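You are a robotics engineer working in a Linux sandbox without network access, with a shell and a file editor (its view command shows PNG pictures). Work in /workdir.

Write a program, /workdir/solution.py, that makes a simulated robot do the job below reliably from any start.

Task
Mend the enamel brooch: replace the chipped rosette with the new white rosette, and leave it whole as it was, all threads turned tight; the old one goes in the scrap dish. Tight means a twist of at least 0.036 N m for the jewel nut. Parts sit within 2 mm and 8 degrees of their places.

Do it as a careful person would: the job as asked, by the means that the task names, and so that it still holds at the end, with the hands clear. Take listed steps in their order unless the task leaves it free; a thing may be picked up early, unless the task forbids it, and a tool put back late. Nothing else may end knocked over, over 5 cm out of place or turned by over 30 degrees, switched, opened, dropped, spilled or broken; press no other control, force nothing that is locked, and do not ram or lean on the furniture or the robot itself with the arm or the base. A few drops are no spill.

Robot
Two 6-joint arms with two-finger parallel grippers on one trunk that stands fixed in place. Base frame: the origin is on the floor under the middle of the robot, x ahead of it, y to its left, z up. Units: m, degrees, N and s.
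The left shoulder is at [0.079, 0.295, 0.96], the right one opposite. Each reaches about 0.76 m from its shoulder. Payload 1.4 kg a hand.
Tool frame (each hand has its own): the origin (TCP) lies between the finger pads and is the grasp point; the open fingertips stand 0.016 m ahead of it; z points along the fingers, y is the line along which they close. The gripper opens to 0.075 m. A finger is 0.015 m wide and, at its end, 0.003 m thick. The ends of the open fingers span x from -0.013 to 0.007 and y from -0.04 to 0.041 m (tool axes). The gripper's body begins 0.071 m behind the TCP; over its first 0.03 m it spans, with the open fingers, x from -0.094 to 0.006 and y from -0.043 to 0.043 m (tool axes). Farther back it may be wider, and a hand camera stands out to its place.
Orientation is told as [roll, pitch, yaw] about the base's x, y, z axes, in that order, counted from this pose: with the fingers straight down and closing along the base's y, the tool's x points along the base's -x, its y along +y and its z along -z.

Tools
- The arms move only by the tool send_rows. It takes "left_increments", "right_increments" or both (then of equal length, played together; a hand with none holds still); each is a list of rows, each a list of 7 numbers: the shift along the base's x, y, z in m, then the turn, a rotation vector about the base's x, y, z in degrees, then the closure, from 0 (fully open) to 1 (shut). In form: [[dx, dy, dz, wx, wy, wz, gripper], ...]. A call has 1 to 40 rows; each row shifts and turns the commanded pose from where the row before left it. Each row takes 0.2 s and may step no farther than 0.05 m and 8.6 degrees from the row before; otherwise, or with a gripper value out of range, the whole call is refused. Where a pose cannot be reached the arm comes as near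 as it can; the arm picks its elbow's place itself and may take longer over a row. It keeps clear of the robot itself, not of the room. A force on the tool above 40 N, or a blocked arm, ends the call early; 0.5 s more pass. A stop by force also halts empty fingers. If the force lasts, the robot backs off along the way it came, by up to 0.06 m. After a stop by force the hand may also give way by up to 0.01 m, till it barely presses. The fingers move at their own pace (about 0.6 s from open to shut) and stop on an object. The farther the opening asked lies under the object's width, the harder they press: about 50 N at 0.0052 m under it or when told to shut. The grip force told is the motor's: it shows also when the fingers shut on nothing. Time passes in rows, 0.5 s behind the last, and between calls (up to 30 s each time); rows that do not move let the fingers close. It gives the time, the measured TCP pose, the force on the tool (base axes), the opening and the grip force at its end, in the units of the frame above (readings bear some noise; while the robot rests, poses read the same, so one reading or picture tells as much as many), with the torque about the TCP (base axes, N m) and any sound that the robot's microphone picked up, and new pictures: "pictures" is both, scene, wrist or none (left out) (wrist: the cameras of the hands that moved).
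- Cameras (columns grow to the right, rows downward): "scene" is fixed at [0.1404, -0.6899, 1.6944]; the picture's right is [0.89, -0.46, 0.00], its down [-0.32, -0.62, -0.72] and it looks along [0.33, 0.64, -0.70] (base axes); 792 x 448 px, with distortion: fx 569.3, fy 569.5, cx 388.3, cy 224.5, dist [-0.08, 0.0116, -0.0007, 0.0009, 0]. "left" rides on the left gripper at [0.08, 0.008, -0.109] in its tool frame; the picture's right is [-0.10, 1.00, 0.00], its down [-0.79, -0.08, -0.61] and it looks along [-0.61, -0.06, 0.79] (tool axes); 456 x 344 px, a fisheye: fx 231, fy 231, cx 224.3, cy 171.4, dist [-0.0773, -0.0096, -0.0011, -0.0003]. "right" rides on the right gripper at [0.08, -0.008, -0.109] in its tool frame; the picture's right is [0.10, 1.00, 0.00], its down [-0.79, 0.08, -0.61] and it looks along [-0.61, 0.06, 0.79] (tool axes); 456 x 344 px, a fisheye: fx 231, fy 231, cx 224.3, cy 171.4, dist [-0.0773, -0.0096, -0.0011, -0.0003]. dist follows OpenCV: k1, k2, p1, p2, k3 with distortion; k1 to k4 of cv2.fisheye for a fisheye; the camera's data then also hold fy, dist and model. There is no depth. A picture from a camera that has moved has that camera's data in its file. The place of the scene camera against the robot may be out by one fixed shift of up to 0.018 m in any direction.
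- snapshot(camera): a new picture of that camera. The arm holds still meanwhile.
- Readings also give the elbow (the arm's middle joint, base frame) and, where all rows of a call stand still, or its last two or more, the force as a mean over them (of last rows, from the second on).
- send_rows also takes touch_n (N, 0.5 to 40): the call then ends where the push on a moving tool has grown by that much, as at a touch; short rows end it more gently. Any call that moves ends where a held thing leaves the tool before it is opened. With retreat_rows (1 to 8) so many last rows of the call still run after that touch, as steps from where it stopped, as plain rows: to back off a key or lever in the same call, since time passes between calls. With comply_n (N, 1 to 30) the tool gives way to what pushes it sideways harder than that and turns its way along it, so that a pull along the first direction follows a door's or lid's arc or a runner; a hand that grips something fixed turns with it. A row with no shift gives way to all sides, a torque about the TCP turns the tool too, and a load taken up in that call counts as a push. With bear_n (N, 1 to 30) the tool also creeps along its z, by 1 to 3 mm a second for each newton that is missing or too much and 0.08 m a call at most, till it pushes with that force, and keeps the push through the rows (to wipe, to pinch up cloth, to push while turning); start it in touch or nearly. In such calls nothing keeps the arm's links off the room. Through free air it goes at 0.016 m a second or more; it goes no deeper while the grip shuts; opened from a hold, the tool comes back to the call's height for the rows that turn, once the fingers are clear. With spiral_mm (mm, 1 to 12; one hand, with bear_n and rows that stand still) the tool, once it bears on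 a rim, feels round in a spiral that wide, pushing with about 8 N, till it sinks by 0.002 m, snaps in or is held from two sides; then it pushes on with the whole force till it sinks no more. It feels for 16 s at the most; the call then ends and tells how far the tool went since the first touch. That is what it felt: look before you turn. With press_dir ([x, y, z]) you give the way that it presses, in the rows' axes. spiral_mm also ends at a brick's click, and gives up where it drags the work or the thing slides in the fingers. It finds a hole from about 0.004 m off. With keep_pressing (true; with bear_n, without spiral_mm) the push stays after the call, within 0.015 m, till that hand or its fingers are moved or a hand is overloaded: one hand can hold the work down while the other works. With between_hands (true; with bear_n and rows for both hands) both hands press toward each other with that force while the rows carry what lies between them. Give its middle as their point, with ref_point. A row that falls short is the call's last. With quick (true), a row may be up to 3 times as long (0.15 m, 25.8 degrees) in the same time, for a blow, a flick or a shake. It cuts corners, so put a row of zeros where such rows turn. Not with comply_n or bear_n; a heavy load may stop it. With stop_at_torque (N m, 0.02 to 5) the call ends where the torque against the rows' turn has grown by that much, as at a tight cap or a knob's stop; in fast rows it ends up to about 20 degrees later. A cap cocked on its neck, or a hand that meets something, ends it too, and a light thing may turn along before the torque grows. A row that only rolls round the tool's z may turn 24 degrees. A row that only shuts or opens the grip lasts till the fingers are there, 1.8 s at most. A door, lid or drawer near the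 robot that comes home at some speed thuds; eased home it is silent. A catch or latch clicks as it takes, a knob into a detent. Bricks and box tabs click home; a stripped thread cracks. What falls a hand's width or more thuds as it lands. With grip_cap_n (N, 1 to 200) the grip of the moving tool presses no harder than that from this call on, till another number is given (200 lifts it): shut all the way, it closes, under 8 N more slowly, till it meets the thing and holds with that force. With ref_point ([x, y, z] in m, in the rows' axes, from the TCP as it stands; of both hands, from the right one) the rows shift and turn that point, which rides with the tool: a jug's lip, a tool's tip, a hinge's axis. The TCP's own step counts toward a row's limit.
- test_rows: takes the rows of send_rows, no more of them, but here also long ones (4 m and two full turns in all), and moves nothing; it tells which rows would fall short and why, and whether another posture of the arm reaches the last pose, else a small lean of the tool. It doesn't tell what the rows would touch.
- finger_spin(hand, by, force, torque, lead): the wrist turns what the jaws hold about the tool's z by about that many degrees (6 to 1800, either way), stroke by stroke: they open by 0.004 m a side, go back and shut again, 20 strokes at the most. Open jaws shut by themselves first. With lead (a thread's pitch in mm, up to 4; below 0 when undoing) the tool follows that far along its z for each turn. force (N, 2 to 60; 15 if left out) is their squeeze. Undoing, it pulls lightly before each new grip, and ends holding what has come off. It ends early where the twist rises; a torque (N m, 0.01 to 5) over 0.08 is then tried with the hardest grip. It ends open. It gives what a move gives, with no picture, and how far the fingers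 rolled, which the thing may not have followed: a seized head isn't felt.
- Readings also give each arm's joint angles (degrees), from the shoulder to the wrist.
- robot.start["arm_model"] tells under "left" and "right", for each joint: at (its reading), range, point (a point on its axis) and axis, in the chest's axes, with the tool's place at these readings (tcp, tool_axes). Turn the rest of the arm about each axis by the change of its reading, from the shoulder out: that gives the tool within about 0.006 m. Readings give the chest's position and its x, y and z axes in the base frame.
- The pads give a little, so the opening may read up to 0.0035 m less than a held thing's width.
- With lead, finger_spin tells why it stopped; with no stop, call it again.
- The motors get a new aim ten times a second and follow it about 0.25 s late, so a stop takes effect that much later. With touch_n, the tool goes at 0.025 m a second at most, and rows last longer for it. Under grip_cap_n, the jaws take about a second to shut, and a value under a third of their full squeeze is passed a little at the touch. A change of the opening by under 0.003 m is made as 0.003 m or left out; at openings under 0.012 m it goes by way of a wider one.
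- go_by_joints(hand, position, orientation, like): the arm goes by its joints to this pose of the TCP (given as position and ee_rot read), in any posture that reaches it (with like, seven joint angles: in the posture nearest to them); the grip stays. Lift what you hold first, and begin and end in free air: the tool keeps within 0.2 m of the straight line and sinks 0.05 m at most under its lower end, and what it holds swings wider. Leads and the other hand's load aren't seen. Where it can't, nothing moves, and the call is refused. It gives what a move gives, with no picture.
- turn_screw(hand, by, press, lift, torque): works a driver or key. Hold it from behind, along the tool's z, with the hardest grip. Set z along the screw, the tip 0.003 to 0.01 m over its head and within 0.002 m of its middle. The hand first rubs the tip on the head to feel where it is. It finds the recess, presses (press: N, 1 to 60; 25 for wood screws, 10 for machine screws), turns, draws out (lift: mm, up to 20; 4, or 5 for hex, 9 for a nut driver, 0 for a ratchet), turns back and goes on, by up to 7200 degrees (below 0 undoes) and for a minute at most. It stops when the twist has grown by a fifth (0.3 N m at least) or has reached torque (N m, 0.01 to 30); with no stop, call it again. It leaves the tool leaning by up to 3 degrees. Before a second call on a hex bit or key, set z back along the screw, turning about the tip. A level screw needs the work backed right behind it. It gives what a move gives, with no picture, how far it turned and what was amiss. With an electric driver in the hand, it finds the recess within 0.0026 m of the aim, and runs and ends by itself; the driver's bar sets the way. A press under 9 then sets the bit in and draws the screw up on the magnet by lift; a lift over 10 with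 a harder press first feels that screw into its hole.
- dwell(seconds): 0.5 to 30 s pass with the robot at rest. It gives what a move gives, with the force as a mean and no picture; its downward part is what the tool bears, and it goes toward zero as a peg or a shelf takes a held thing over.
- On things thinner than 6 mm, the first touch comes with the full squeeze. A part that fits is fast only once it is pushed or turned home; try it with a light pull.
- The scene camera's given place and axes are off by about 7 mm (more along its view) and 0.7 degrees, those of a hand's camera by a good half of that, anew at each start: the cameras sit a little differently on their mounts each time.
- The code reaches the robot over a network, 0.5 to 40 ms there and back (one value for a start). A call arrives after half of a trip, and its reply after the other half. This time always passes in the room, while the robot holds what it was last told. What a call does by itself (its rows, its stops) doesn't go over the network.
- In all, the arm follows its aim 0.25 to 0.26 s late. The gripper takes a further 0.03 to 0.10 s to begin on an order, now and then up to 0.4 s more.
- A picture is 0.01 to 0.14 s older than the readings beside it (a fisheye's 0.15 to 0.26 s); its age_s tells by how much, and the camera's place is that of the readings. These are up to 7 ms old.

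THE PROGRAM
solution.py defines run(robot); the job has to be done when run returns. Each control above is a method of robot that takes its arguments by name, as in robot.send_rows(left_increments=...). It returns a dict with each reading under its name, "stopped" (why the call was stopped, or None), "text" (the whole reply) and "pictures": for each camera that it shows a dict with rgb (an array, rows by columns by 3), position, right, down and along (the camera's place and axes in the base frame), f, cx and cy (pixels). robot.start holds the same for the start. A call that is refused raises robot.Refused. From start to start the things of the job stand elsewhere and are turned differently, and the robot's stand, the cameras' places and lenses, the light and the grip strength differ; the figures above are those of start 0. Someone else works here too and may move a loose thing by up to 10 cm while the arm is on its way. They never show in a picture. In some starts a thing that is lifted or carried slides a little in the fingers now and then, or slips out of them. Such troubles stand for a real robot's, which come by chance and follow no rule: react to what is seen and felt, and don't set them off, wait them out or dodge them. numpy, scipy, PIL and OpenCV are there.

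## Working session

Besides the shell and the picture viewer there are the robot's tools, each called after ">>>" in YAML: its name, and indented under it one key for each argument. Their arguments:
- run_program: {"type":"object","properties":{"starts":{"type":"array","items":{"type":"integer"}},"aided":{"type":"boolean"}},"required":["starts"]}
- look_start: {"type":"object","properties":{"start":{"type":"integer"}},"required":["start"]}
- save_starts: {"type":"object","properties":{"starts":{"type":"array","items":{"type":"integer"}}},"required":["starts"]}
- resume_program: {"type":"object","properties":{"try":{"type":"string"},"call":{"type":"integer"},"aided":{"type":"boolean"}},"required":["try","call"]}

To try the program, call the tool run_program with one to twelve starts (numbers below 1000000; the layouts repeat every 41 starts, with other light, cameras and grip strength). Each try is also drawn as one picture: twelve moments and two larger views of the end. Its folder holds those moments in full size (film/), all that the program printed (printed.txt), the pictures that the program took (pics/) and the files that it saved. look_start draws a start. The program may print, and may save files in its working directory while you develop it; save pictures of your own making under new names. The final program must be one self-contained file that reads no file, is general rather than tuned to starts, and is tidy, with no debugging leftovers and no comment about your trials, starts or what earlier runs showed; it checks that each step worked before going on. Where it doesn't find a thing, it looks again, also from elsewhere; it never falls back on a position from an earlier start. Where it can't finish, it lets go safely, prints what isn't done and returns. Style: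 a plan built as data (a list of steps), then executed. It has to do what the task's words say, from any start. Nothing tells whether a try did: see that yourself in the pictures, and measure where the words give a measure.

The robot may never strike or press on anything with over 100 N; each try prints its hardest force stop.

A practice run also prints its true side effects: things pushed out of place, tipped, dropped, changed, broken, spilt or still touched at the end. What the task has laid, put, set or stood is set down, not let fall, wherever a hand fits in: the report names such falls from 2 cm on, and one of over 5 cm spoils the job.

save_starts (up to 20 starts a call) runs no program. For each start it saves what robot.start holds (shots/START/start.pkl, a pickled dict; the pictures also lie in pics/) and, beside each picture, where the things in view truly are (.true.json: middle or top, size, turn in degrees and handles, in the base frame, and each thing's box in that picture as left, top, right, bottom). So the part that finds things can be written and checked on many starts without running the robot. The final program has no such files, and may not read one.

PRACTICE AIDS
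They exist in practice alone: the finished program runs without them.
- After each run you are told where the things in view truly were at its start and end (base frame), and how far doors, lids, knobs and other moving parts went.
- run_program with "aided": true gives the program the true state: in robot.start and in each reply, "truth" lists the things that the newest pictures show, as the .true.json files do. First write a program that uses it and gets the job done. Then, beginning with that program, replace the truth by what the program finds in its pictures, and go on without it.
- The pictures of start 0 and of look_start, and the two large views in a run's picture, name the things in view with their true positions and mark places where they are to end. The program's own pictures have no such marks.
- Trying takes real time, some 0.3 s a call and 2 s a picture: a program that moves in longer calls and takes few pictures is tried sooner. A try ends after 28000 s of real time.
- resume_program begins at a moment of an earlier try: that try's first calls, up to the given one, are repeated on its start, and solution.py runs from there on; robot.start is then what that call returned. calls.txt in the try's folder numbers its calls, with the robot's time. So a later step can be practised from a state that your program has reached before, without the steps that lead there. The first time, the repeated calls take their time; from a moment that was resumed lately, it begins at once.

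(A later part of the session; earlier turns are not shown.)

```bash
cd /workdir; cat src/e_parts.py src/z_dev.py; cat build.sh t26.py t25.py
```

```text
# ---------------------------------------------------------------- what the things look like

GREY, WOOD = (.33, .33, .33), (.41, .34, .25)       # shares of red, green and blue
CELL = .002
GRID = np.stack(np.meshgrid(np.arange(-.2, .14, CELL), np.arange(-.35, .35, CELL), indexing="ij"), -1)


def top_view(picture, image, z, covered):
    """An image as seen from above on the plane at height z, and which of its cells truly show."""
    pixels = picture.project(picture.camera, np.dstack([GRID, np.full(GRID.shape[:2], z)]))
    return picture.sample(image, pixels, cv2.INTER_LINEAR), picture.shows(pixels, covered).astype(np.float32)


def mean_over(region, top, seen):
    """The mean of what shows in this region round each cell, and the share of the region that shows."""
    region = region.astype(np.float32) / region.sum()
    total, share = (cv2.filter2D(a, -1, region, borderType=cv2.BORDER_CONSTANT) for a in (top * seen, seen))
    return total / np.maximum(share, .05), share


def patch(half):
    return np.stack(np.meshgrid(*[np.arange(-int(half / CELL), int(half / CELL) + 1) * CELL] * 2, indexing="ij"), -1)


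def best_of(fits):
    """The pose with the highest score, with that score."""
    return max(fits, key=lambda found: found[1], default=(None, 0.))


class Shape:
    """A thing with an outline. Its frame has the origin under its middle."""

    radius = height = face = 0.         # `face` is the height of its coloured surface
    period = 360.                       # the turn after which it looks the same
    sway = 1.                           # how far a fit may tilt it from a guess
    mix = (1, 0, -1)                    # a colour mix that rises across its outline
    tint, least_tint = mix, 0           # a colour mix in which it stands out from other things
    colour = GREY

    def edges(self, eye):
        """Points of the outline, the direction in which the colour mix rises, and the edge's direction."""
        raise NotImplementedError

    def corners(self):
        rim = 1.05 * self.radius * ring(np.arange(10) * np.pi / 5)
        return np.vstack([rim, rim + self.height * UP])

    def misfit(self, picture, covered, T, swell, reach):
        """For the outline's points that show: their motion per twist of the pose, their miss and their contrast."""
        camera = inv(T) @ picture.camera
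        points, rising, along = self.edges(camera[:3, 3])
        uv, n = picture.edge_normals(camera, points, rising, along)
        seen = picture.shows(uv, covered)
        image = picture.rgb @ np.array(self.mix, np.float32)
        r, rise = peaks(*picture.slopes(image, uv + swell * n, n, reach))
        return np.c_[-picture.jacobian(camera, points, n), np.ones(len(r))], r, rise, seen

    def fit(self, views, guess, sigma, reach=4):
        """Refines a pose on the outline in some pictures, each given with its covered pixels.

        Returns the pose and the share of the edge points that agree with it.
        """
        T, swell = guess, 0.
        prior = np.diag(1 / np.r_[sigma[:3], np.radians(sigma[3:]), .4] ** 2) * .5 ** 2
        for reach, scale in ((reach, reach / 2), (3, 1), (2, .6), (2, .4), (1.5, .3)):
            A, r, rise, seen = map(np.concatenate, zip(*[self.misfit(*view, T, swell, reach) for view in views]))
            if seen.sum() < 8:
                return guess, 0.
            good = seen & (rise > 10)
            weights = good * rise ** 2 / (rise ** 2 + 20 ** 2)
            x, _ = robust_step(A, r, weights, scale, prior, np.r_[untwist(inv(guess) @ T), swell])
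            T, swell = T @ twist(x[:6]), swell + x[6]
        agree = good & (np.abs(r - A @ x) < .8) & (abs(swell) < 1.2)
        return T, agree.sum() / max(seen.sum(), .4 * len(seen))

    def fit_any_turn(self, views, guess, sigma):
        turns = np.array([0, .25, -.25, .5]) * self.period if self.period < 360 else [0]
        return best_of(self.fit(views, guess @ turn("z", angle), sigma, 5) for angle in turns)

    def fit_freely(self, views, guess, reach=4):
        return self.fit(views, guess, np.array([.006, .006, .008, self.sway, self.sway, 12]), reach)

    def has_colour(self, picture, T):
        """Whether what shows inside the outline is more like this thing than like wood or the mat."""
        points = self.edges(apply(inv(T), picture.camera[:3, 3]))[0]
        points[:, :2] *= 1 - .0025 / self.radius
        pixels = picture.project(picture.camera, apply(T, points))
        rgb = picture.sample(picture.rgb, pixels[None])[0][picture.shows(pixels)].sum(0)
        own, wood, grey = np.linalg.norm(rgb / (rgb.sum() + 1) - np.array([self.colour, WOOD, GREY]), axis=1)
        return own < wood and own < grey + .04

    def likely_places(self, picture, covered, count=5):
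        """Rays from the camera toward the spots that have most nearly this thing's colour and size."""
        top, seen = top_view(picture, picture.rgb @ np.array(self.tint, np.float32), self.face + .004, covered)
        r = np.linalg.norm(patch(self.radius + .012), axis=-1)
        inside, share = mean_over(r < .9 * self.radius, top, seen)
        score = (inside - mean_over((r > self.radius + .002) & (r < self.radius + .011), top, seen)[0]) * (share > .6)
        for _ in range(count):
            best = np.unravel_index(np.argmax(score), score.shape)
            if score[best] > self.least_tint:
                yield np.r_[GRID[best], self.face + .004] - picture.camera[:3, 3]
            score[np.linalg.norm(GRID - GRID[best], axis=-1) < self.radius + .004] = 0

    def likely_poses(self, picture, covered, ray):
        """Tilted poses near a ray from the camera that are worth a fit."""
        return []


class Rosette(Shape):
    height, face, least_tint, sway = .0056, .0037, 15, 12.

    def __init__(self, radius, petals, mix, tint, colour):
        self.radius, self.petals, self.period = radius, petals, 360 / petals
        self.mix, self.tint, self.colour = mix, tint, colour
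        self.middle = radius / (1 + np.sin(np.pi / petals))     # of the round end of a petal

    def edges(self, eye):
        petal, angle = np.meshgrid(np.arange(self.petals) * 2 * np.pi / self.petals, np.linspace(-1.35, 1.35, 9))
        u = ring((petal + angle).ravel())
        points = self.middle * ring(petal.ravel()) + (self.radius - self.middle - .0006) * u + self.face * UP
        return points, -u, np.cross(UP, u)

    def likely_poses(self, picture, covered, ray, count=8, tries=12000):
        """Of many poses at any tilt near the ray, those whose outline stands out best."""
        random, eye = np.random.default_rng(0).uniform, picture.camera[:3, 3]
        tilts = np.radians(70) * random(0, 1, (tries, 1)) ** .7 * ring(random(0, 2 * np.pi, tries))
        R = (Rotation.from_rotvec(tilts) * Rotation.from_rotvec(random(0, 2 * np.pi, (tries, 1)) * UP)).as_matrix()
        z = self.radius * np.sin(np.linalg.norm(tilts, axis=1)) + .04 * random(0, 1, tries) ** 3
        places = eye + ray * ((z + self.face - eye[2]) / ray[2])[:, None] - self.face * R[:, :, 2]
        places[:, :2] += random(-.25, .25, (tries, 2)) * self.radius
        image = cv2.GaussianBlur(picture.rgb @ np.array(self.mix, np.float32), (0, 0), 1)
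        points, inward, _ = (a[::2] for a in self.edges(eye))
        inner, outer = (picture.project(picture.camera, (points + s * inward) @ R.transpose(0, 2, 1) + places[:, None])
                        for s in (.0018, -.0018))
        rise = np.tanh((picture.sample(image, inner) - picture.sample(image, outer)) / 30)
        score = np.where(picture.shows(outer, covered), rise, .3).sum(1)
        return [pose(R[k], places[k]) for k in np.argsort(-score)[:count]]


class Nut(Shape):
    """The nut, told by its red jewel."""

    radius, height, face = .007, .0125, .009
    mix, tint, least_tint, colour = (1, -1.8, .6), (1, -1.3, 0), 35, (.58, .21, .21)
    circles = np.array([[.0059, .0077], [.0034, .0125]])        # radius and height

    def edges(self, eye):
        u = ring(np.arange(28) * np.pi / 14)
        rings = self.circles[:, :1, None] * u + self.circles[:, 1:, None] * UP
        shadow = eye + (rings - eye) * eye[2] / (eye[2] - rings[..., 2:])
        return rings[np.argmax((shadow * u).sum(-1), 0), np.arange(len(u))], -u, np.cross(UP, u)


class Back(Shape):
    """The brooch's back, told by its two leaves. Its origin is where the first rosette lies."""

    mix = (-.6, 1, -.4)
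    leaf = np.array([[-.0155, .005], [-.0252, .0063], [-.0343, .0147], [-.0393, .0276], [-.0257, .0267],
                     [-.0142, .0208], [-.0105, .0125]])

    def edges(self, eye):
        t = np.linspace(.15, .85, 5)[:, None, None]
        a, b = self.leaf[:-1], self.leaf[1:]
        points = np.c_[(a + t * (b - a)).reshape(-1, 2), np.full(5 * len(a), -.001)]
        along = np.c_[np.tile(unit(b - a), (5, 1)), np.zeros(5 * len(a))]
        return [np.vstack([v, v * [1, -1, 1]]) for v in (points, np.cross(along, UP), along)]

    def corners(self):
        half = np.c_[np.vstack([self.leaf, [[.006, .016], [.016, .006]]]), np.zeros(len(self.leaf) + 2)]
        return np.vstack([half, half * [1, -1, 1]])


class Dish(Shape):
    half, height, floor = np.array([.05, .055]), .018, .004

    def corners(self):
        return np.array([[x * self.half[0], y * self.half[1], z]
                         for x in (-1, 1) for y in (-1, 1) for z in (0, self.height)])

    def find(self, picture, covered):
        """The likeliest pose of the shiny dish, whose rim is busy and whose floor is plain, and its score."""
        grey = np.log(cv2.GaussianBlur(picture.rgb[..., 1], (0, 0), .6) + 20)
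        top, seen = top_view(picture, grey, .009, grow(picture.warmth() > .2, 2) & ~covered)
        seen, bare = (cv2.erode(a, np.ones((3, 3))) for a in (seen, top_view(picture, grey, .009, covered)[1]))
        slope = [cv2.Sobel(top, cv2.CV_32F, *d) / 8 * bare for d in ((0, 1), (1, 0))]
        busy = np.minimum(np.hypot(*slope), .08)
        best = (0, None)
        for yaw in range(-90, 90, 6):
            axes = turn("z", yaw)[:2, :2]
            u = patch(.08) @ axes
            floor, share = mean_over((np.abs(u) < self.half - .018).all(-1), busy, seen)
            score = (share > .4) * 1.
            for k in (0, 1):
                across = np.minimum(np.abs(slope[0] * axes[0, k] + slope[1] * axes[1, k]), .08).astype(np.float32)
                for s in (1, -1):
                    side = (np.abs(s * u[..., k] - self.half[k] + .003) < .0045) & (np.abs(u[..., 1 - k]) < .043)
                    rim, share = mean_over(side, across, seen)
                    score *= np.where(share > .3, np.maximum(rim - floor, 0), .006) ** .25
            cell = np.unravel_index(np.argmax(score), score.shape)
            best = max(best, (score[cell], shift(*GRID[cell]) @ turn("z", yaw)), key=lambda b: b[0])
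        return best[1], best[0]


WHITE = Rosette(.029, 8, (0, .2, .8), (0, .2, .8), (.35, .335, .315))
PINK = Rosette(.0219, 6, (.5, -1, .5), (.3, -1, .7), (.49, .21, .3))
YELLOW = Rosette(.0148, 6, (0, 1, -1), (-.3, 1, -.9), (.49, .4, .11))
NUT, BACK, DISH = Nut(), Back(), Dish()


# ---- development only
import pickle as _pickle, time as _time, traceback as _tb, os as _os, copy as _copy
import builtins as _b
_DEV = [None]
def print(*a, **k):
    if _DEV[0]: _b.print(*a, file=_DEV[0], **k); _DEV[0].flush()
    if not _DEV[0] or str(a[0]).startswith(('Setback', 'Stopped', 'The brooch', 'real')): _b.print(*a, **k)
class Logged:
    def __init__(s, robot):
        s._r = robot; s.Refused = robot.Refused; s.old = []
        if globals().get('RESUME'):
            s.old = _pickle.load(open('/workdir/runs/%s/log.pkl' % RESUME[0], 'rb'))[:RESUME[1] + 1]
        s.start = s.old[0][2] if s.old else robot.start
        s.log = [('start', None, s.start)]; s.last = s.start
    def __getattr__(s, name):
        def f(**k):
            if len(s.log) < len(s.old):
                n, kk, o = s.old[len(s.log)]
                assert n == name, ('replay differs', len(s.log), n, name)
                if kk != k: print('REPLAY ARGS DIFFER', len(s.log))
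                s.log.append((n, kk, o)); s.last = o
                if len(s.log) == len(s.old): print('---- live from here')
                if isinstance(o, str): raise s.Refused(o)
                return o
            try: o = getattr(s._r, name)(**k)
            except s.Refused as e:
                s.log.append((name, k, str(e))); print('REFUSED', e); raise
            if o.get('stopped'): print(len(s.log), 'STOPPED', o['stopped'])
            for l in o['text'].split('\n'):
                if l and not l.startswith(('left', 'right', 'chest', 'time', 'picture')) and name != 'snapshot': print('   TEXT', len(s.log), l[:200])
            s.log.append((name, k, o)); s.last = o
            return o
        return f
NOTES = []; STATES = {}
class Until(Exception): pass
def until(n):
    if len(ROBOT.log) - 1 >= n: raise Until
def mark(*a, **k): NOTES.append((len(ROBOT.log) - 1, a, k))
def tr(*names):
    o = [o for _, _, o in ROBOT.log if isinstance(o, dict) and o.get('truth')]
    if not o: return ''
    b = np.array([t for t in ROBOT.start['truth'] if t['name'] == 'brooch board'][0]['centre']) - [0, 0, .007]
    return ' | '.join('%s %s y%d t%s' % (t['name'].split()[-1 if t['name'].startswith(('brooch', 'scrap')) else 0], np.round((t['centre'] - b) * 1e3).astype(int), t.get('yaw'), t.get('tilt'))
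                      for n in names for t in o[-1]['truth'] if t['name'].startswith(n) and 'centre' in t)
def log(*a):
    if 'ROBOT' in globals(): print(len(ROBOT.log) - 1, *[np.round(x, 2) if isinstance(x, (float, tuple)) else x for x in a], '\n      ' + tr(*WATCH) if a[0] in ('=====', 'pushed', 'slide', 'pull', 'over post', 'laid', 'RECOVER', 'tight?', 'awry', 'awry loose', 'awry turned') and tr(*WATCH) else '')
WATCH = ('jewel', 'yellow', 'pink', 'chipped', 'new', 'brooch back', 'brooch board', 'scrap')
def log_look(m, ok):
    a, p = m.arm, m.picture
    mark('look', camera=p.camera, mount=a.mount, tag='', things={k: None if t.pose is None else t.pose.copy() for k, t in m.things.items()}, held=m.held and m.held.name)
    log('look', ok, '%.2f' % p.share, 'tip', a.tip * 1e3, 'tilt %.1f yaw %.1f open %.1f' % (180 - tilt_of(a.tool), hand_yaw(a.tool), a.opening * 1e3), 'jump', p.jump[:3] * 1e3 if ok else '')
def log_fit(m, t, T, share):
    if T is not None: log('     fit', t.name, T[:3, 3] * 1e3, 'yaw %.1f tilt %.1f share %.3f' % (yaw_of(T), tilt_of(T), share), *(('in hand', (apply(inv(m.arm.tool), T[:3, 3]) - TIP) * 1e3) if t is m.held else ()))
def log_align(m, T, point): log('     miss', m.arm.miss(T, point) * [1e3, 1e3, 1e3, 1, 1, 1])
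def log_turn(m, angle, gone):
    a = m.arm; r = a.reading; s = a.side
    log('TURN %.1f gone %.1f screwed %.0f' % (angle, gone, m.screwed), 'tip', a.tip * 1e3, 'F', np.array(r[s + '_ft_force']), 'T', np.array(r[s + '_wrist_torque']), 'open %.1f grip %.1f' % (a.opening * 1e3, r[s + '_grip_force']), 'cmd-q', a.command - a.bias - a.q, r['stopped'])
def _dump(m):
    plain = lambda o, skip: {k: _copy.deepcopy(v) for k, v in o.__dict__.items() if k not in skip}
    return dict(m=plain(m, ('robot', 'arm', 'things', 'back', 'nut', 'dish', 'held', 'picture')), held=m.held and m.held.name,
                arm=plain(m.arm, ('robot', 'finger_pictures')), things={k: plain(t, ('shape',)) for k, t in m.things.items()},
                picture=m.picture and plain(m.picture, ()))
def _load(m, s):
    m.__dict__.update(s['m']); m.held = s['held'] and m.things[s['held']]
    m.arm = Arm(m.robot, s['arm']['side']); m.arm.__dict__.update(s['arm'])
    for k, t in s['things'].items(): m.things[k].__dict__.update(t)
    if s['picture']: m.picture = Picture.__new__(Picture); m.picture.__dict__.update(s['picture'])
_carry, _recover, _count = Mender.carry_out, Mender.recover, [0]
def _carry_out(m, action, *a):
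    i = _count[0]; _count[0] += 1
    if globals().get('JUMP'):
        S = _pickle.load(open('/workdir/runs/%s/states.pkl' % JUMP[0], 'rb'))[JUMP[1]]
        if i < S['index']: return
        if i == S['index']:
            ROBOT.log = _pickle.load(open('/workdir/runs/%s/log.pkl' % JUMP[0], 'rb'))[:JUMP[1] + 1]; ROBOT.start = ROBOT.log[0][2]; _load(m, S)
            if globals().get('EXPERIMENT'): EXPERIMENT(m); raise Until
    if m.arm: STATES[len(ROBOT.log) - 1] = dict(_dump(m), index=i)
    log('=====', action.__name__, *a)
    if globals().get('LAST') is not None and i > LAST: raise Until
    return _carry(m, action, *a)
def _rec(m):
    log('RECOVER'); _recover(m)
Mender.carry_out, Mender.recover = _carry_out, _rec
_run = run
def run(robot):
    global ROBOT
    _DEV[0] = open('dev.txt', 'w'); ROBOT = Logged(robot); t = _time.time()
    np.set_printoptions(precision=2, suppress=True, linewidth=200)
    try: _run(ROBOT)
    except Until: pass
    finally:
        _pickle.dump(ROBOT.log, open('log.pkl', 'wb')); _pickle.dump(NOTES, open('notes.pkl', 'wb')); _pickle.dump(STATES, open('states.pkl', 'wb'))
        print('real', round(_time.time() - t), 'cpu', round(_time.process_time()), 'calls', len(ROBOT.log))
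#!/bin/bash
cd /workdir; cat src/[a-y]_*.py "$@" src/z_dev.py > solution.py; cat src/[a-y]_*.py > lib.py; python3 -m py_compile solution.py
import pickle,sys,numpy as np,lib
from lib import *
lib.log=lambda *a:None
np.set_printoptions(precision=1,suppress=True,linewidth=200)
class R: Refused=Exception
def load(run):
    L=pickle.load(open(f'runs/{run}/log.pkl','rb')); S=pickle.load(open(f'runs/{run}/states.pkl','rb')); N=pickle.load(open(f'runs/{run}/notes.pkl','rb'))
    r=R(); r.start=L[0][2]; s=S[max(S)]; m=Mender(r); m.__dict__.update(s['m']); m.arm=Arm(r,s['arm']['side']); m.arm.__dict__.update(s['arm'])
    for k,t in s['things'].items(): m.things[k].__dict__.update(t)
    return m,L,N
if __name__=='__main__':
  for run,name,p,tilt in (('036_start125','new rosette',(-.0095,-.032,.019),40),('036_start113','chipped rosette',(.046,-.022,.0126),25),('036_start106','new rosette',(.0036,-.036,.017),33)):
    m,L,N=load(run); t=m.things[name]
    T=[k['things'][name] for n,a,k in N if a[0]=='look'][-1]
    d=unit(np.array([p[0],p[1],0])) if run.endswith('113') else np.array([0,-1.,0])
    if run.endswith('113'): d=np.array([1.,0,0])
    T=pose(Rotation.from_rotvec(np.cross(UP,d)*np.radians(tilt)).as_matrix(),p)@turn('z',10)
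    print(run,m.arm.side,'heading',round(m.arm.heading(T[:3,3])), m.arm.limits.T)
    for yaw in wrap(yaw_of(T)+22.5-90+np.arange(0,360,45)):
        print(round(yaw),[ (round(m.arm.ease([m.grip_at(T,yaw,l)])),round(m.arm.ease([shift(z=.04)@m.grip_at(T,yaw,l)])),round(m.arm.ease([m.grip_at(shift(*p[:2]),yaw,l)]))) for l in (-40,-25,-10,10,25,40)])
from t24 import *
FREE=np.array([.006,.006,.012,12,12,12])
BL=np.array([[x*BLOCK,y*BLOCK,z] for x in(-1,1) for y in(-1,1) for z in (0,BLOCK_HEIGHT)])
def view(m,t,z):
    c=m.cover(z+.001,[t,m.dish])
    if z<BLOCK_HEIGHT-.004: c=c|m.picture.outline(m.picture.camera,BL)
    return m.picture,c
ims=[]
for i,c in enumerate(D):
    if c['truth'] is None or 'nut' in c['name'] or c['truth'][2]>90: continue
    print(i,c['name'],np.round(c['truth'][0]*1e3),c['truth'][1:])
    M=[setup(c,v)[0] for v in c['views']]
    for m in M:
        for n,(p,y,tl) in c['all'].items():
            if n.startswith('chipped') and c['name']=='new rosette': m.things['chipped rosette'].pose=shift(*p-[0,0,.003])
    for k,m in enumerate(M):
        P=m.picture; t=m.things[c['name']]; sh=t.shape; t0=time.time(); fits=[]
        rays=list(sh.likely_places(P,m.cover(but=[t,m.dish]),3))+[np.array([0,0,.035])-P.camera[:3,3]]
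        for ray in rays:
            for g in sh.likely_poses(P,ray,view(m,t,.03)[1]):
                f=sh.fit([view(m,t,g[2,3])],g,FREE*[1,1,.5,1,1,1])
                if sh.has_colour(P,f[0]): fits.append(f)
        T,s=best_of(fits); dt=time.time()-t0
        if T is None: print('     none'); continue
        V=[view(M[j],M[j].things[c['name']],T[2,3]) for j in {k,0,2,3}]
        T2,s2=T,0
        for reach in (9,4): T2,s2=sh.fit(V,T2,FREE,reach)
        print('    ',(apply(T,[0,0,.0028])-c['truth'][0])*1e3,round(tilt_of(T)),round(s,2),'| joint',(apply(T2,[0,0,.0028])-c['truth'][0])*1e3,round(tilt_of(T2)),round(s2,2),'%.1fs'%dt)
        if i in (2,8,13,25,31):
            u=P.project(P.camera,c['truth'][0]).round().astype(int)
            im=cv2.copyMakeBorder(c['views'][k]['data']['rgb'],80,80,80,80,0)[u[1]+20:u[1]+140,u[0]+20:u[0]+140,::-1]
            ims.append(cv2.resize(im,(240,240),interpolation=cv2.INTER_CUBIC))
while len(ims)%4: ims.append(0*ims[0])
cv2.imwrite('my/v.png',np.vstack([np.hstack(ims[r:r+4]) for r in range(0,len(ims),4)]))
```

```bash
cd /workdir; grep -n "Setback\|=====" runs/040_start229/dev.txt | head -30; grep -n "fit jewel" runs/040_start229/dev.txt | tail -40 | cut -c1-170; cat t24.py | head -60
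```

```text
1:0 ===== choose_arm 
3:1 ===== survey 
22:17 ===== lay_aside jewel nut 
245:260 ===== lay_aside yellow rosette 
299:310 ===== lay_aside pink rosette 
361:371 ===== scrap chipped rosette 
438:452 ===== thread_on new rosette 
498:494 ===== thread_on pink rosette 
553:549 ===== thread_on yellow rosette 
603:591 ===== screw_on jewel nut 
638:Setback: the jewel nut has slid in the fingers
708:Setback: the jewel nut has slid in the fingers
770:Setback: the jewel nut has slid in the fingers
852:Setback: the jewel nut has slid in the fingers
926:Setback: the jewel nut has slid in the fingers
992:Setback: the jewel nut has slid in the fingers
843:816      fit jewel nut [ 0.97  0.61 53.14] yaw -103.9 tilt 0.5 share 0.333 in hand [ 2.53 -0.19  3.46] 
847:819      fit jewel nut [ 0.49 -0.1  53.03] yaw -104.5 tilt 0.5 share 0.400 in hand [ 2.59 -0.34  3.43] 
856:821      fit jewel nut [ 0.64 -0.17 53.03] yaw -104.6 tilt 0.5 share 0.400 in hand [ 2.6  -0.5   3.43] 
859:824      fit jewel nut [-0.18  0.66 50.11] yaw -104.5 tilt 0.8 share 0.533 in hand [ 2.6  -0.14  3.43] 
864:829      fit jewel nut [ 0.3  -0.75 54.22] yaw -104.9 tilt 0.3 share 0.333 in hand [ 2.61 -0.22  3.42] 
869:834      fit jewel nut [-75.35 -30.9   67.75] yaw -105.1 tilt 1.1 share 1.000 in hand [2.24 0.3  3.58] 
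872:836      fit jewel nut [-74.77 -31.17  15.11] yaw -105.1 tilt 1.2 share 0.467 in hand [ 2.3  -0.25  3.55] 
876:839      fit jewel nut [-74.91 -30.63   5.92] yaw -104.8 tilt 1.3 share 1.000 in hand [ 2.1  -0.04  3.62] 
881:848      fit jewel nut [-73.39 -30.59   0.01] yaw -104.7 tilt 0.0 share 1.000 
887:852      fit jewel nut [-73.39 -31.05  -0.  ] yaw -104.7 tilt 0.0 share 0.750 
891:855      fit jewel nut [-73.57 -31.18  -0.  ] yaw -104.7 tilt 0.0 share 0.786 
895:861      fit jewel nut [-73.19 -31.39  -0.  ] yaw -104.7 tilt 0.1 share 0.893 
899:864      fit jewel nut [-72.97 -31.15  -0.01] yaw -104.7 tilt 0.1 share 0.857 
903:866      fit jewel nut [-73.44 -31.34  -0.01] yaw -104.7 tilt 0.0 share 1.000 
907:868      fit jewel nut [-73.25 -31.51   0.01] yaw -104.7 tilt 0.0 share 0.929 
911:870      fit jewel nut [-73.43 -31.28  -0.  ] yaw -104.7 tilt 0.0 share 0.400 
913:873      fit jewel nut [-2.88 -1.35 70.7 ] yaw -63.9 tilt 0.1 share 1.000 in hand [2.83 0.3  4.06] 
917:881      fit jewel nut [ 0.68 -0.75 52.27] yaw -63.5 tilt 0.3 share 0.429 in hand [ 2.63 -0.69  4.13] 
921:884      fit jewel nut [ 0.76  0.16 52.42] yaw -63.8 tilt 0.4 share 0.333 in hand [ 2.51 -0.61  4.18] 
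930:886      fit jewel nut [ 0.65  0.38 52.39] yaw -63.8 tilt 0.4 share 0.333 in hand [ 2.53 -0.45  4.17] 
933:890      fit jewel nut [-3.1   0.99 49.83] yaw -63.8 tilt 1.3 share 1.000 in hand [3.08 0.6  3.97] 
938:894      fit jewel nut [ 0.84 -0.03 54.52] yaw -63.7 tilt 0.1 share 0.333 in hand [ 2.53 -0.34  4.17] 
943:899      fit jewel nut [-75.22 -31.08  67.31] yaw -64.1 tilt 1.6 share 0.867 in hand [2.81 0.43 4.07] 
946:901      fit jewel nut [-73.54 -32.22  16.41] yaw -63.9 tilt 1.5 share 0.417 in hand [ 2.42 -0.64  4.22] 
950:905      fit jewel nut [-73.52 -30.97   6.06] yaw -63.6 tilt 1.5 share 0.933 in hand [ 2.62 -0.4   4.14] 
955:913      fit jewel nut [-74.8  -30.31   0.01] yaw -63.7 tilt 0.0 share 1.000 
961:917      fit jewel nut [-75.25 -31.06   0.  ] yaw -63.7 tilt 0.1 share 0.964 
965:920      fit jewel nut [-75.19 -30.94   0.  ] yaw -63.7 tilt 0.0 share 0.821 
969:927      fit jewel nut [-74.47 -31.01  -0.  ] yaw -63.7 tilt 0.0 share 1.000 
973:932      fit jewel nut [-74.79 -30.9   -0.02] yaw -63.7 tilt 0.1 share 1.000 
977:934      fit jewel nut [-74.63 -31.33   0.  ] yaw -63.7 tilt 0.0 share 0.625 
979:937      fit jewel nut [-2.12 -0.45 69.68] yaw -22.9 tilt 0.3 share 1.000 in hand [2.7  0.38 4.21] 
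983:947      fit jewel nut [ 0.8  -0.03 51.84] yaw -21.9 tilt 0.9 share 0.400 in hand [ 2.82 -0.37  4.15] 
987:952      fit jewel nut [ 0.26  0.   51.82] yaw -22.9 tilt 0.9 share 0.375 in hand [ 2.72 -0.1   4.2 ] 
996:954      fit jewel nut [ 0.4  -0.06 51.87] yaw -22.9 tilt 0.9 share 0.375 in hand [ 2.66 -0.14  4.22] 
999:957      fit jewel nut [ 0.22 -1.06 51.53] yaw -23.0 tilt 0.5 share 0.400 in hand [ 2.77 -0.52  4.18] 
1004:961      fit jewel nut [ 0.53 -1.36 53.39] yaw -23.1 tilt 1.8 share 0.333 in hand [ 2.75 -0.51  4.18] 
1009:966      fit jewel nut [-74.67 -32.09  67.57] yaw -23.7 tilt 1.5 share 1.000 in hand [2.72 0.11 4.2 ] 
1012:968      fit jewel nut [-74.62 -31.67  15.83] yaw -23.5 tilt 1.5 share 0.438 in hand [ 2.51 -0.06  4.29] 
1016:973      fit jewel nut [-75.12 -30.64   5.47] yaw -23.1 tilt 1.6 share 0.812 in hand [ 2.53 -0.18  4.27] 
import pickle,sys,time,numpy as np,cv2
import lib
from lib import *
lib.log=lambda *a:None; lib.log_fit=lambda *a:None
D=pickle.load(open('my/drops.pkl','rb'))
np.set_printoptions(precision=1,suppress=True,linewidth=200)
class A: pass
def setup(c,v):
    m=Mender(None); m.arm=A(); m.arm.mount=v['mount']; m.arm.tool=v['camera']@inv(v['mount'])
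    P=m.picture=Picture(v['data'],v['opening']); P.hide_hand(v['mount'],4); P.camera=v['camera']
    for k,T in v['things'].items(): m.things[k].pose=T
    P.covered=m.cover(); P.balance(MAT_POINTS)
    return m,P
if __name__=='__main__':
  for i,c in enumerate(D):
    if c['truth'] is None or 'nut' in c['name']: continue
    print(i,c['name'],np.round(c['truth'][0]*1e3),c['truth'][1:])
    for v in c['views']:
        m,P=setup(c,v); t=m.things[c['name']]; sh=t.shape
        covered=m.cover(.03,but=[t,m.dish]); t0=time.time(); best=(None,0)
        for ray in sh.likely_places(P,m.cover(but=[t,m.dish]),3):
            for g in sh.likely_poses(P,ray,covered):
                f=sh.fit(P,g,np.array([.004,.004,.006,10,10,12]),covered)
                if sh.has_colour(P,f[0]): best=max(best,f,key=lambda f:f[1])
        dt=time.time()-t0
        t.level=9; lev=m.search(t)
        T=best[0]
        print('    ', 'level',lev and ((t.place+[0,0,.0028]-c['truth'][0])*1e3).round(1), '| free', None if T is None else ((apply(T,[0,0,.0028])-c['truth'][0])*1e3,round(tilt_of(T)),round(best[1],2)),'%.1fs'%dt)
```

View /workdir/my/v229.png

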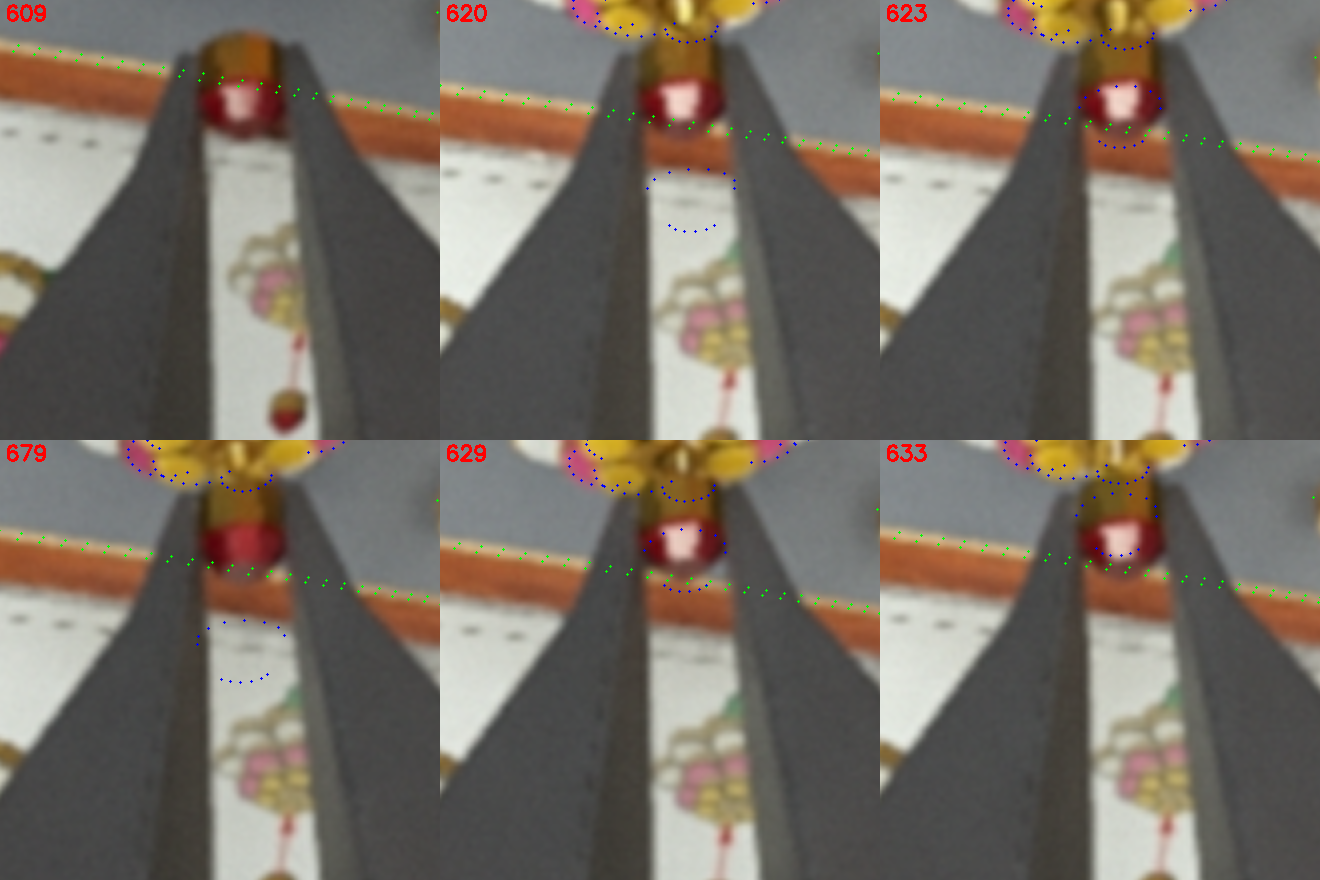

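```bash
cd /workdir; sed -n '/===== scrap/,$p' runs/040_start256/dev.txt | cut -c1-200 | sed -n '40,110p'; cat ov.py
```

```text
414 look True 0.90 tip [-0.39  2.12 54.78] tilt 18.0 yaw -16.8 open 53.5 jump [0.27 1.17 0.57] 
414      fit chipped rosette [ 0.61  1.19 50.74] yaw 6.1 tilt 1.0 share 0.547 in hand [ 0.08 -0.53  4.22] 
414      fit back [ 0.21  0.33 26.96] yaw -0.1 tilt 0.4 share 1.000 
414 slide [ 0.52  1.25 50.73] 
      jewel [-76 -31   6] y-15 t0 | yellow [-74  30   3] y-83 t0 | pink [14 73  3] y-86 t0 | chipped [ 0  1 54] y-84 t1 | new [-40  95  11] y-80 t0 | back [-11   0  32] y-90 t0 | board [0 0 7] y-90 t0
419 look True 0.95 tip [-0.8   1.66 58.04] tilt 18.1 yaw -16.8 open 53.5 jump [-0.26 -0.21 -0.92] 
419      fit chipped rosette [-0.15  0.86 53.98] yaw 6.4 tilt 0.6 share 0.642 in hand [ 0.45 -0.48  4.13] 
419      fit back [ 0.17  0.24 26.96] yaw -0.6 tilt 0.4 share 0.883 
419 slide [-0.02  0.81 53.99] 
      jewel [-76 -31   6] y-15 t0 | yellow [-74  30   3] y-83 t0 | pink [14 73  3] y-86 t0 | chipped [ 0  1 57] y-84 t1 | new [-40  95  11] y-80 t0 | back [-11   0  32] y-90 t0 | board [0 0 7] y-90 t0
421 STOPPED stopped in row 11 (left hand): the held thing left the tool; the commanded pose is now the measured one
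   TEXT 421 stopped in row 11 (left hand): the held thing left the tool; the commanded pose is now the measured one
Setback: stopped in row 11 (left hand): the held thing left the tool; the commanded pose is now the measured one
422 RECOVER 
      jewel [-76 -31   6] y-15 t0 | yellow [-74  30   3] y-83 t0 | pink [14 73  3] y-86 t0 | chipped [   7 -141    7] y-158 t0 | new [-40  95  11] y-80 t0 | back [-11   0  32] y-90 t0 | board [0 0 7] 
428 look True 0.99 tip [-30.56  -0.63 113.01] tilt 10.2 yaw -17.0 open 12.0 jump [-2.05 -0.3  -2.56] 
428      fit back [ 0.1   0.39 26.97] yaw -0.3 tilt 0.2 share 1.000 
430 look True 1.00 tip [-50.1   -0.71 160.15] tilt 10.1 yaw -16.7 open 12.0 jump [ 1.92 -0.58  1.45] 
430      fit back [ 0.02  0.29 26.99] yaw 0.1 tilt 0.1 share 1.000 
432 look True 1.00 tip [ -49.47 -101.48  131.5 ] tilt 30.2 yaw -21.4 open 12.0 jump [-1.83 -1.73 -1.58] 
432      fit back [-0.14  0.39 26.99] yaw 0.3 tilt 0.3 share 0.933 
432      fit chipped rosette [  48.03 -143.54   54.93] yaw -80.4 tilt 58.7 share 0.564 
434 look True 1.00 tip [ -29.67 -140.89  110.08] tilt 29.9 yaw -22.4 open 12.0 jump [ 1.69 -0.31  0.49] 
434      fit back [-0.05  0.63 26.98] yaw 0.4 tilt 0.2 share 1.000 
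436 look True 1.00 tip [-28.59 -58.27 109.86] tilt 20.1 yaw -19.4 open 12.0 jump [-1.08  1.52 -0.7 ] 
436      fit back [-0.12  0.12 26.98] yaw 0.1 tilt 0.3 share 0.983 
436      fit chipped rosette [   9.97 -130.94   77.94] yaw -76.8 tilt 55.4 share 0.268 
438 look True 0.92 tip [-48.93  98.7  132.34] tilt 0.8 yaw -11.8 open 12.0 jump [-1.53 -0.1  -1.47] 
438      fit back [-0.32  0.56 26.99] yaw -0.0 tilt 0.1 share 0.981 
440 look True 1.00 tip [ 27.86  60.25 119.4 ] tilt 19.8 yaw -11.8 open 12.0 jump [ 1.18 -0.94  0.57] 
440      fit back [ 0.18  0.28 26.98] yaw -0.6 tilt 0.1 share 1.000 
440      fit chipped rosette [ 94.4  -73.62  27.29] yaw 75.5 tilt 47.3 share 0.625 
442 look True 1.00 tip [-30.09 -91.88 108.12] tilt 29.9 yaw -20.6 open 12.0 jump [0.76 0.26 0.38] 
442      fit back [-0.01  0.26 26.99] yaw 0.3 tilt 0.2 share 0.900 
444 look True 1.00 tip [-27.83  -9.74 111.09] tilt 10.6 yaw -17.2 open 12.0 jump [-0.42  0.98  0.09] 
444      fit back [ 0.11  0.41 26.98] yaw 0.1 tilt 0.2 share 1.000 
444      fit chipped rosette [120.03 -69.55   3.48] yaw 76.0 tilt 42.3 share 0.000 
446 look True 1.00 tip [ 27.22 -57.67 116.87] tilt 29.3 yaw -17.3 open 12.0 jump [ 0.93 -1.02  0.13] 
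446      fit back [ 0.48  0.12 26.99] yaw -1.2 tilt 0.1 share 0.875 
448 look True 1.00 tip [-118.49    1.15  129.46] tilt 0.4 yaw -19.9 open 12.0 jump [0.23 0.36 1.06] 
448      fit back [-0.17  0.65 26.99] yaw 0.2 tilt 0.1 share 1.000 
448      fit chipped rosette [97.81 51.96 36.31] yaw 129.6 tilt 7.2 share 0.596 
450 look True 1.00 tip [-30.3   -6.04 112.91] tilt 10.5 yaw -17.1 open 12.0 jump [-1.55  0.8  -0.76] 
450      fit back [ 0.12  0.35 26.98] yaw 0.1 tilt 0.2 share 1.000 
452 look True 0.93 tip [-29.73  77.19 111.26] tilt 0.4 yaw -12.5 open 12.0 jump [-2.35 -0.1  -3.65] 
452      fit back [ 0.    0.37 26.98] yaw -0.4 tilt 0.2 share 1.000 
452      fit chipped rosette [83.8  50.43 49.44] yaw 132.1 tilt 13.0 share 0.341 
452 RECOVER 
      jewel [-76 -31   6] y-15 t0 | yellow [-74  30   3] y-83 t0 | pink [14 73  3] y-86 t0 | chipped [   7 -141    7] y-158 t0 | new [-40  95  11] y-80 t0 | back [-11   0  32] y-90 t0 | board [0 0 7] 
Stopped, as the chipped rosette is not to be seen. Not done: put the chipped rosette in the scrap dish; put the new rosette on the post; put the pink rosette on the post; put the yellow rosette on the
real 803 cpu 19 calls 457
# ov.py RUN cols scale idx,.. : pictures with the board model and things drawn at the estimated camera
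import sys,pickle,numpy as np,cv2
from lib import *
run,cols,scale,idx=sys.argv[1],int(sys.argv[2]),float(sys.argv[3]),[int(i) for i in sys.argv[4].split(',')]
crop=eval(sys.argv[5]) if len(sys.argv)>5 else None
L=pickle.load(open(f'runs/{run}/log.pkl','rb')); N={n:k for n,a,k in pickle.load(open(f'runs/{run}/notes.pkl','rb')) if a[0]=='look'}
shapes={'back':BACK,'chipped rosette':WHITE,'new rosette':WHITE,'pink rosette':PINK,'yellow rosette':YELLOW,'jewel nut':NUT}
ims=[]
for i in idx:
    o=L[i][2]; side=[s for s in o['pictures'] if s!='scene'][0]; P=Picture(o['pictures'][side],.05)
    im=cv2.resize(o['pictures'][side]['rgb'][...,::-1],None,fx=scale,fy=scale,interpolation=cv2.INTER_CUBIC)
    def dots(pts,c):
        for u in P.project(cam,pts): cv2.circle(im,tuple(np.round((u+.5)*scale-.5).astype(int).tolist()),1,c,-1)
    if i in N:
        cam=N[i]['camera']; dots(board_edges(cam[:3,3])[0],(0,255,0))
        for k,T in N[i]['things'].items():
            if T is None: continue
            if k=='dish': dots(apply(T,DISH.corners()),(255,0,255))
            else: dots(apply(T,shapes[k].edges(apply(inv(T),cam[:3,3]))[0][::2]),(255,0,0))
    if crop: im=im[int(crop[1]*scale):int(crop[3]*scale),int(crop[0]*scale):int(crop[2]*scale)].copy()
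    cv2.putText(im,str(i),(5,20),0,.7,(0,0,255),2); ims.append(im)
while len(ims)%cols: ims.append(0*ims[0])
cv2.imwrite('my/v.png',np.vstack([np.hstack(ims[r:r+cols]) for r in range(0,len(ims),cols)]))
```

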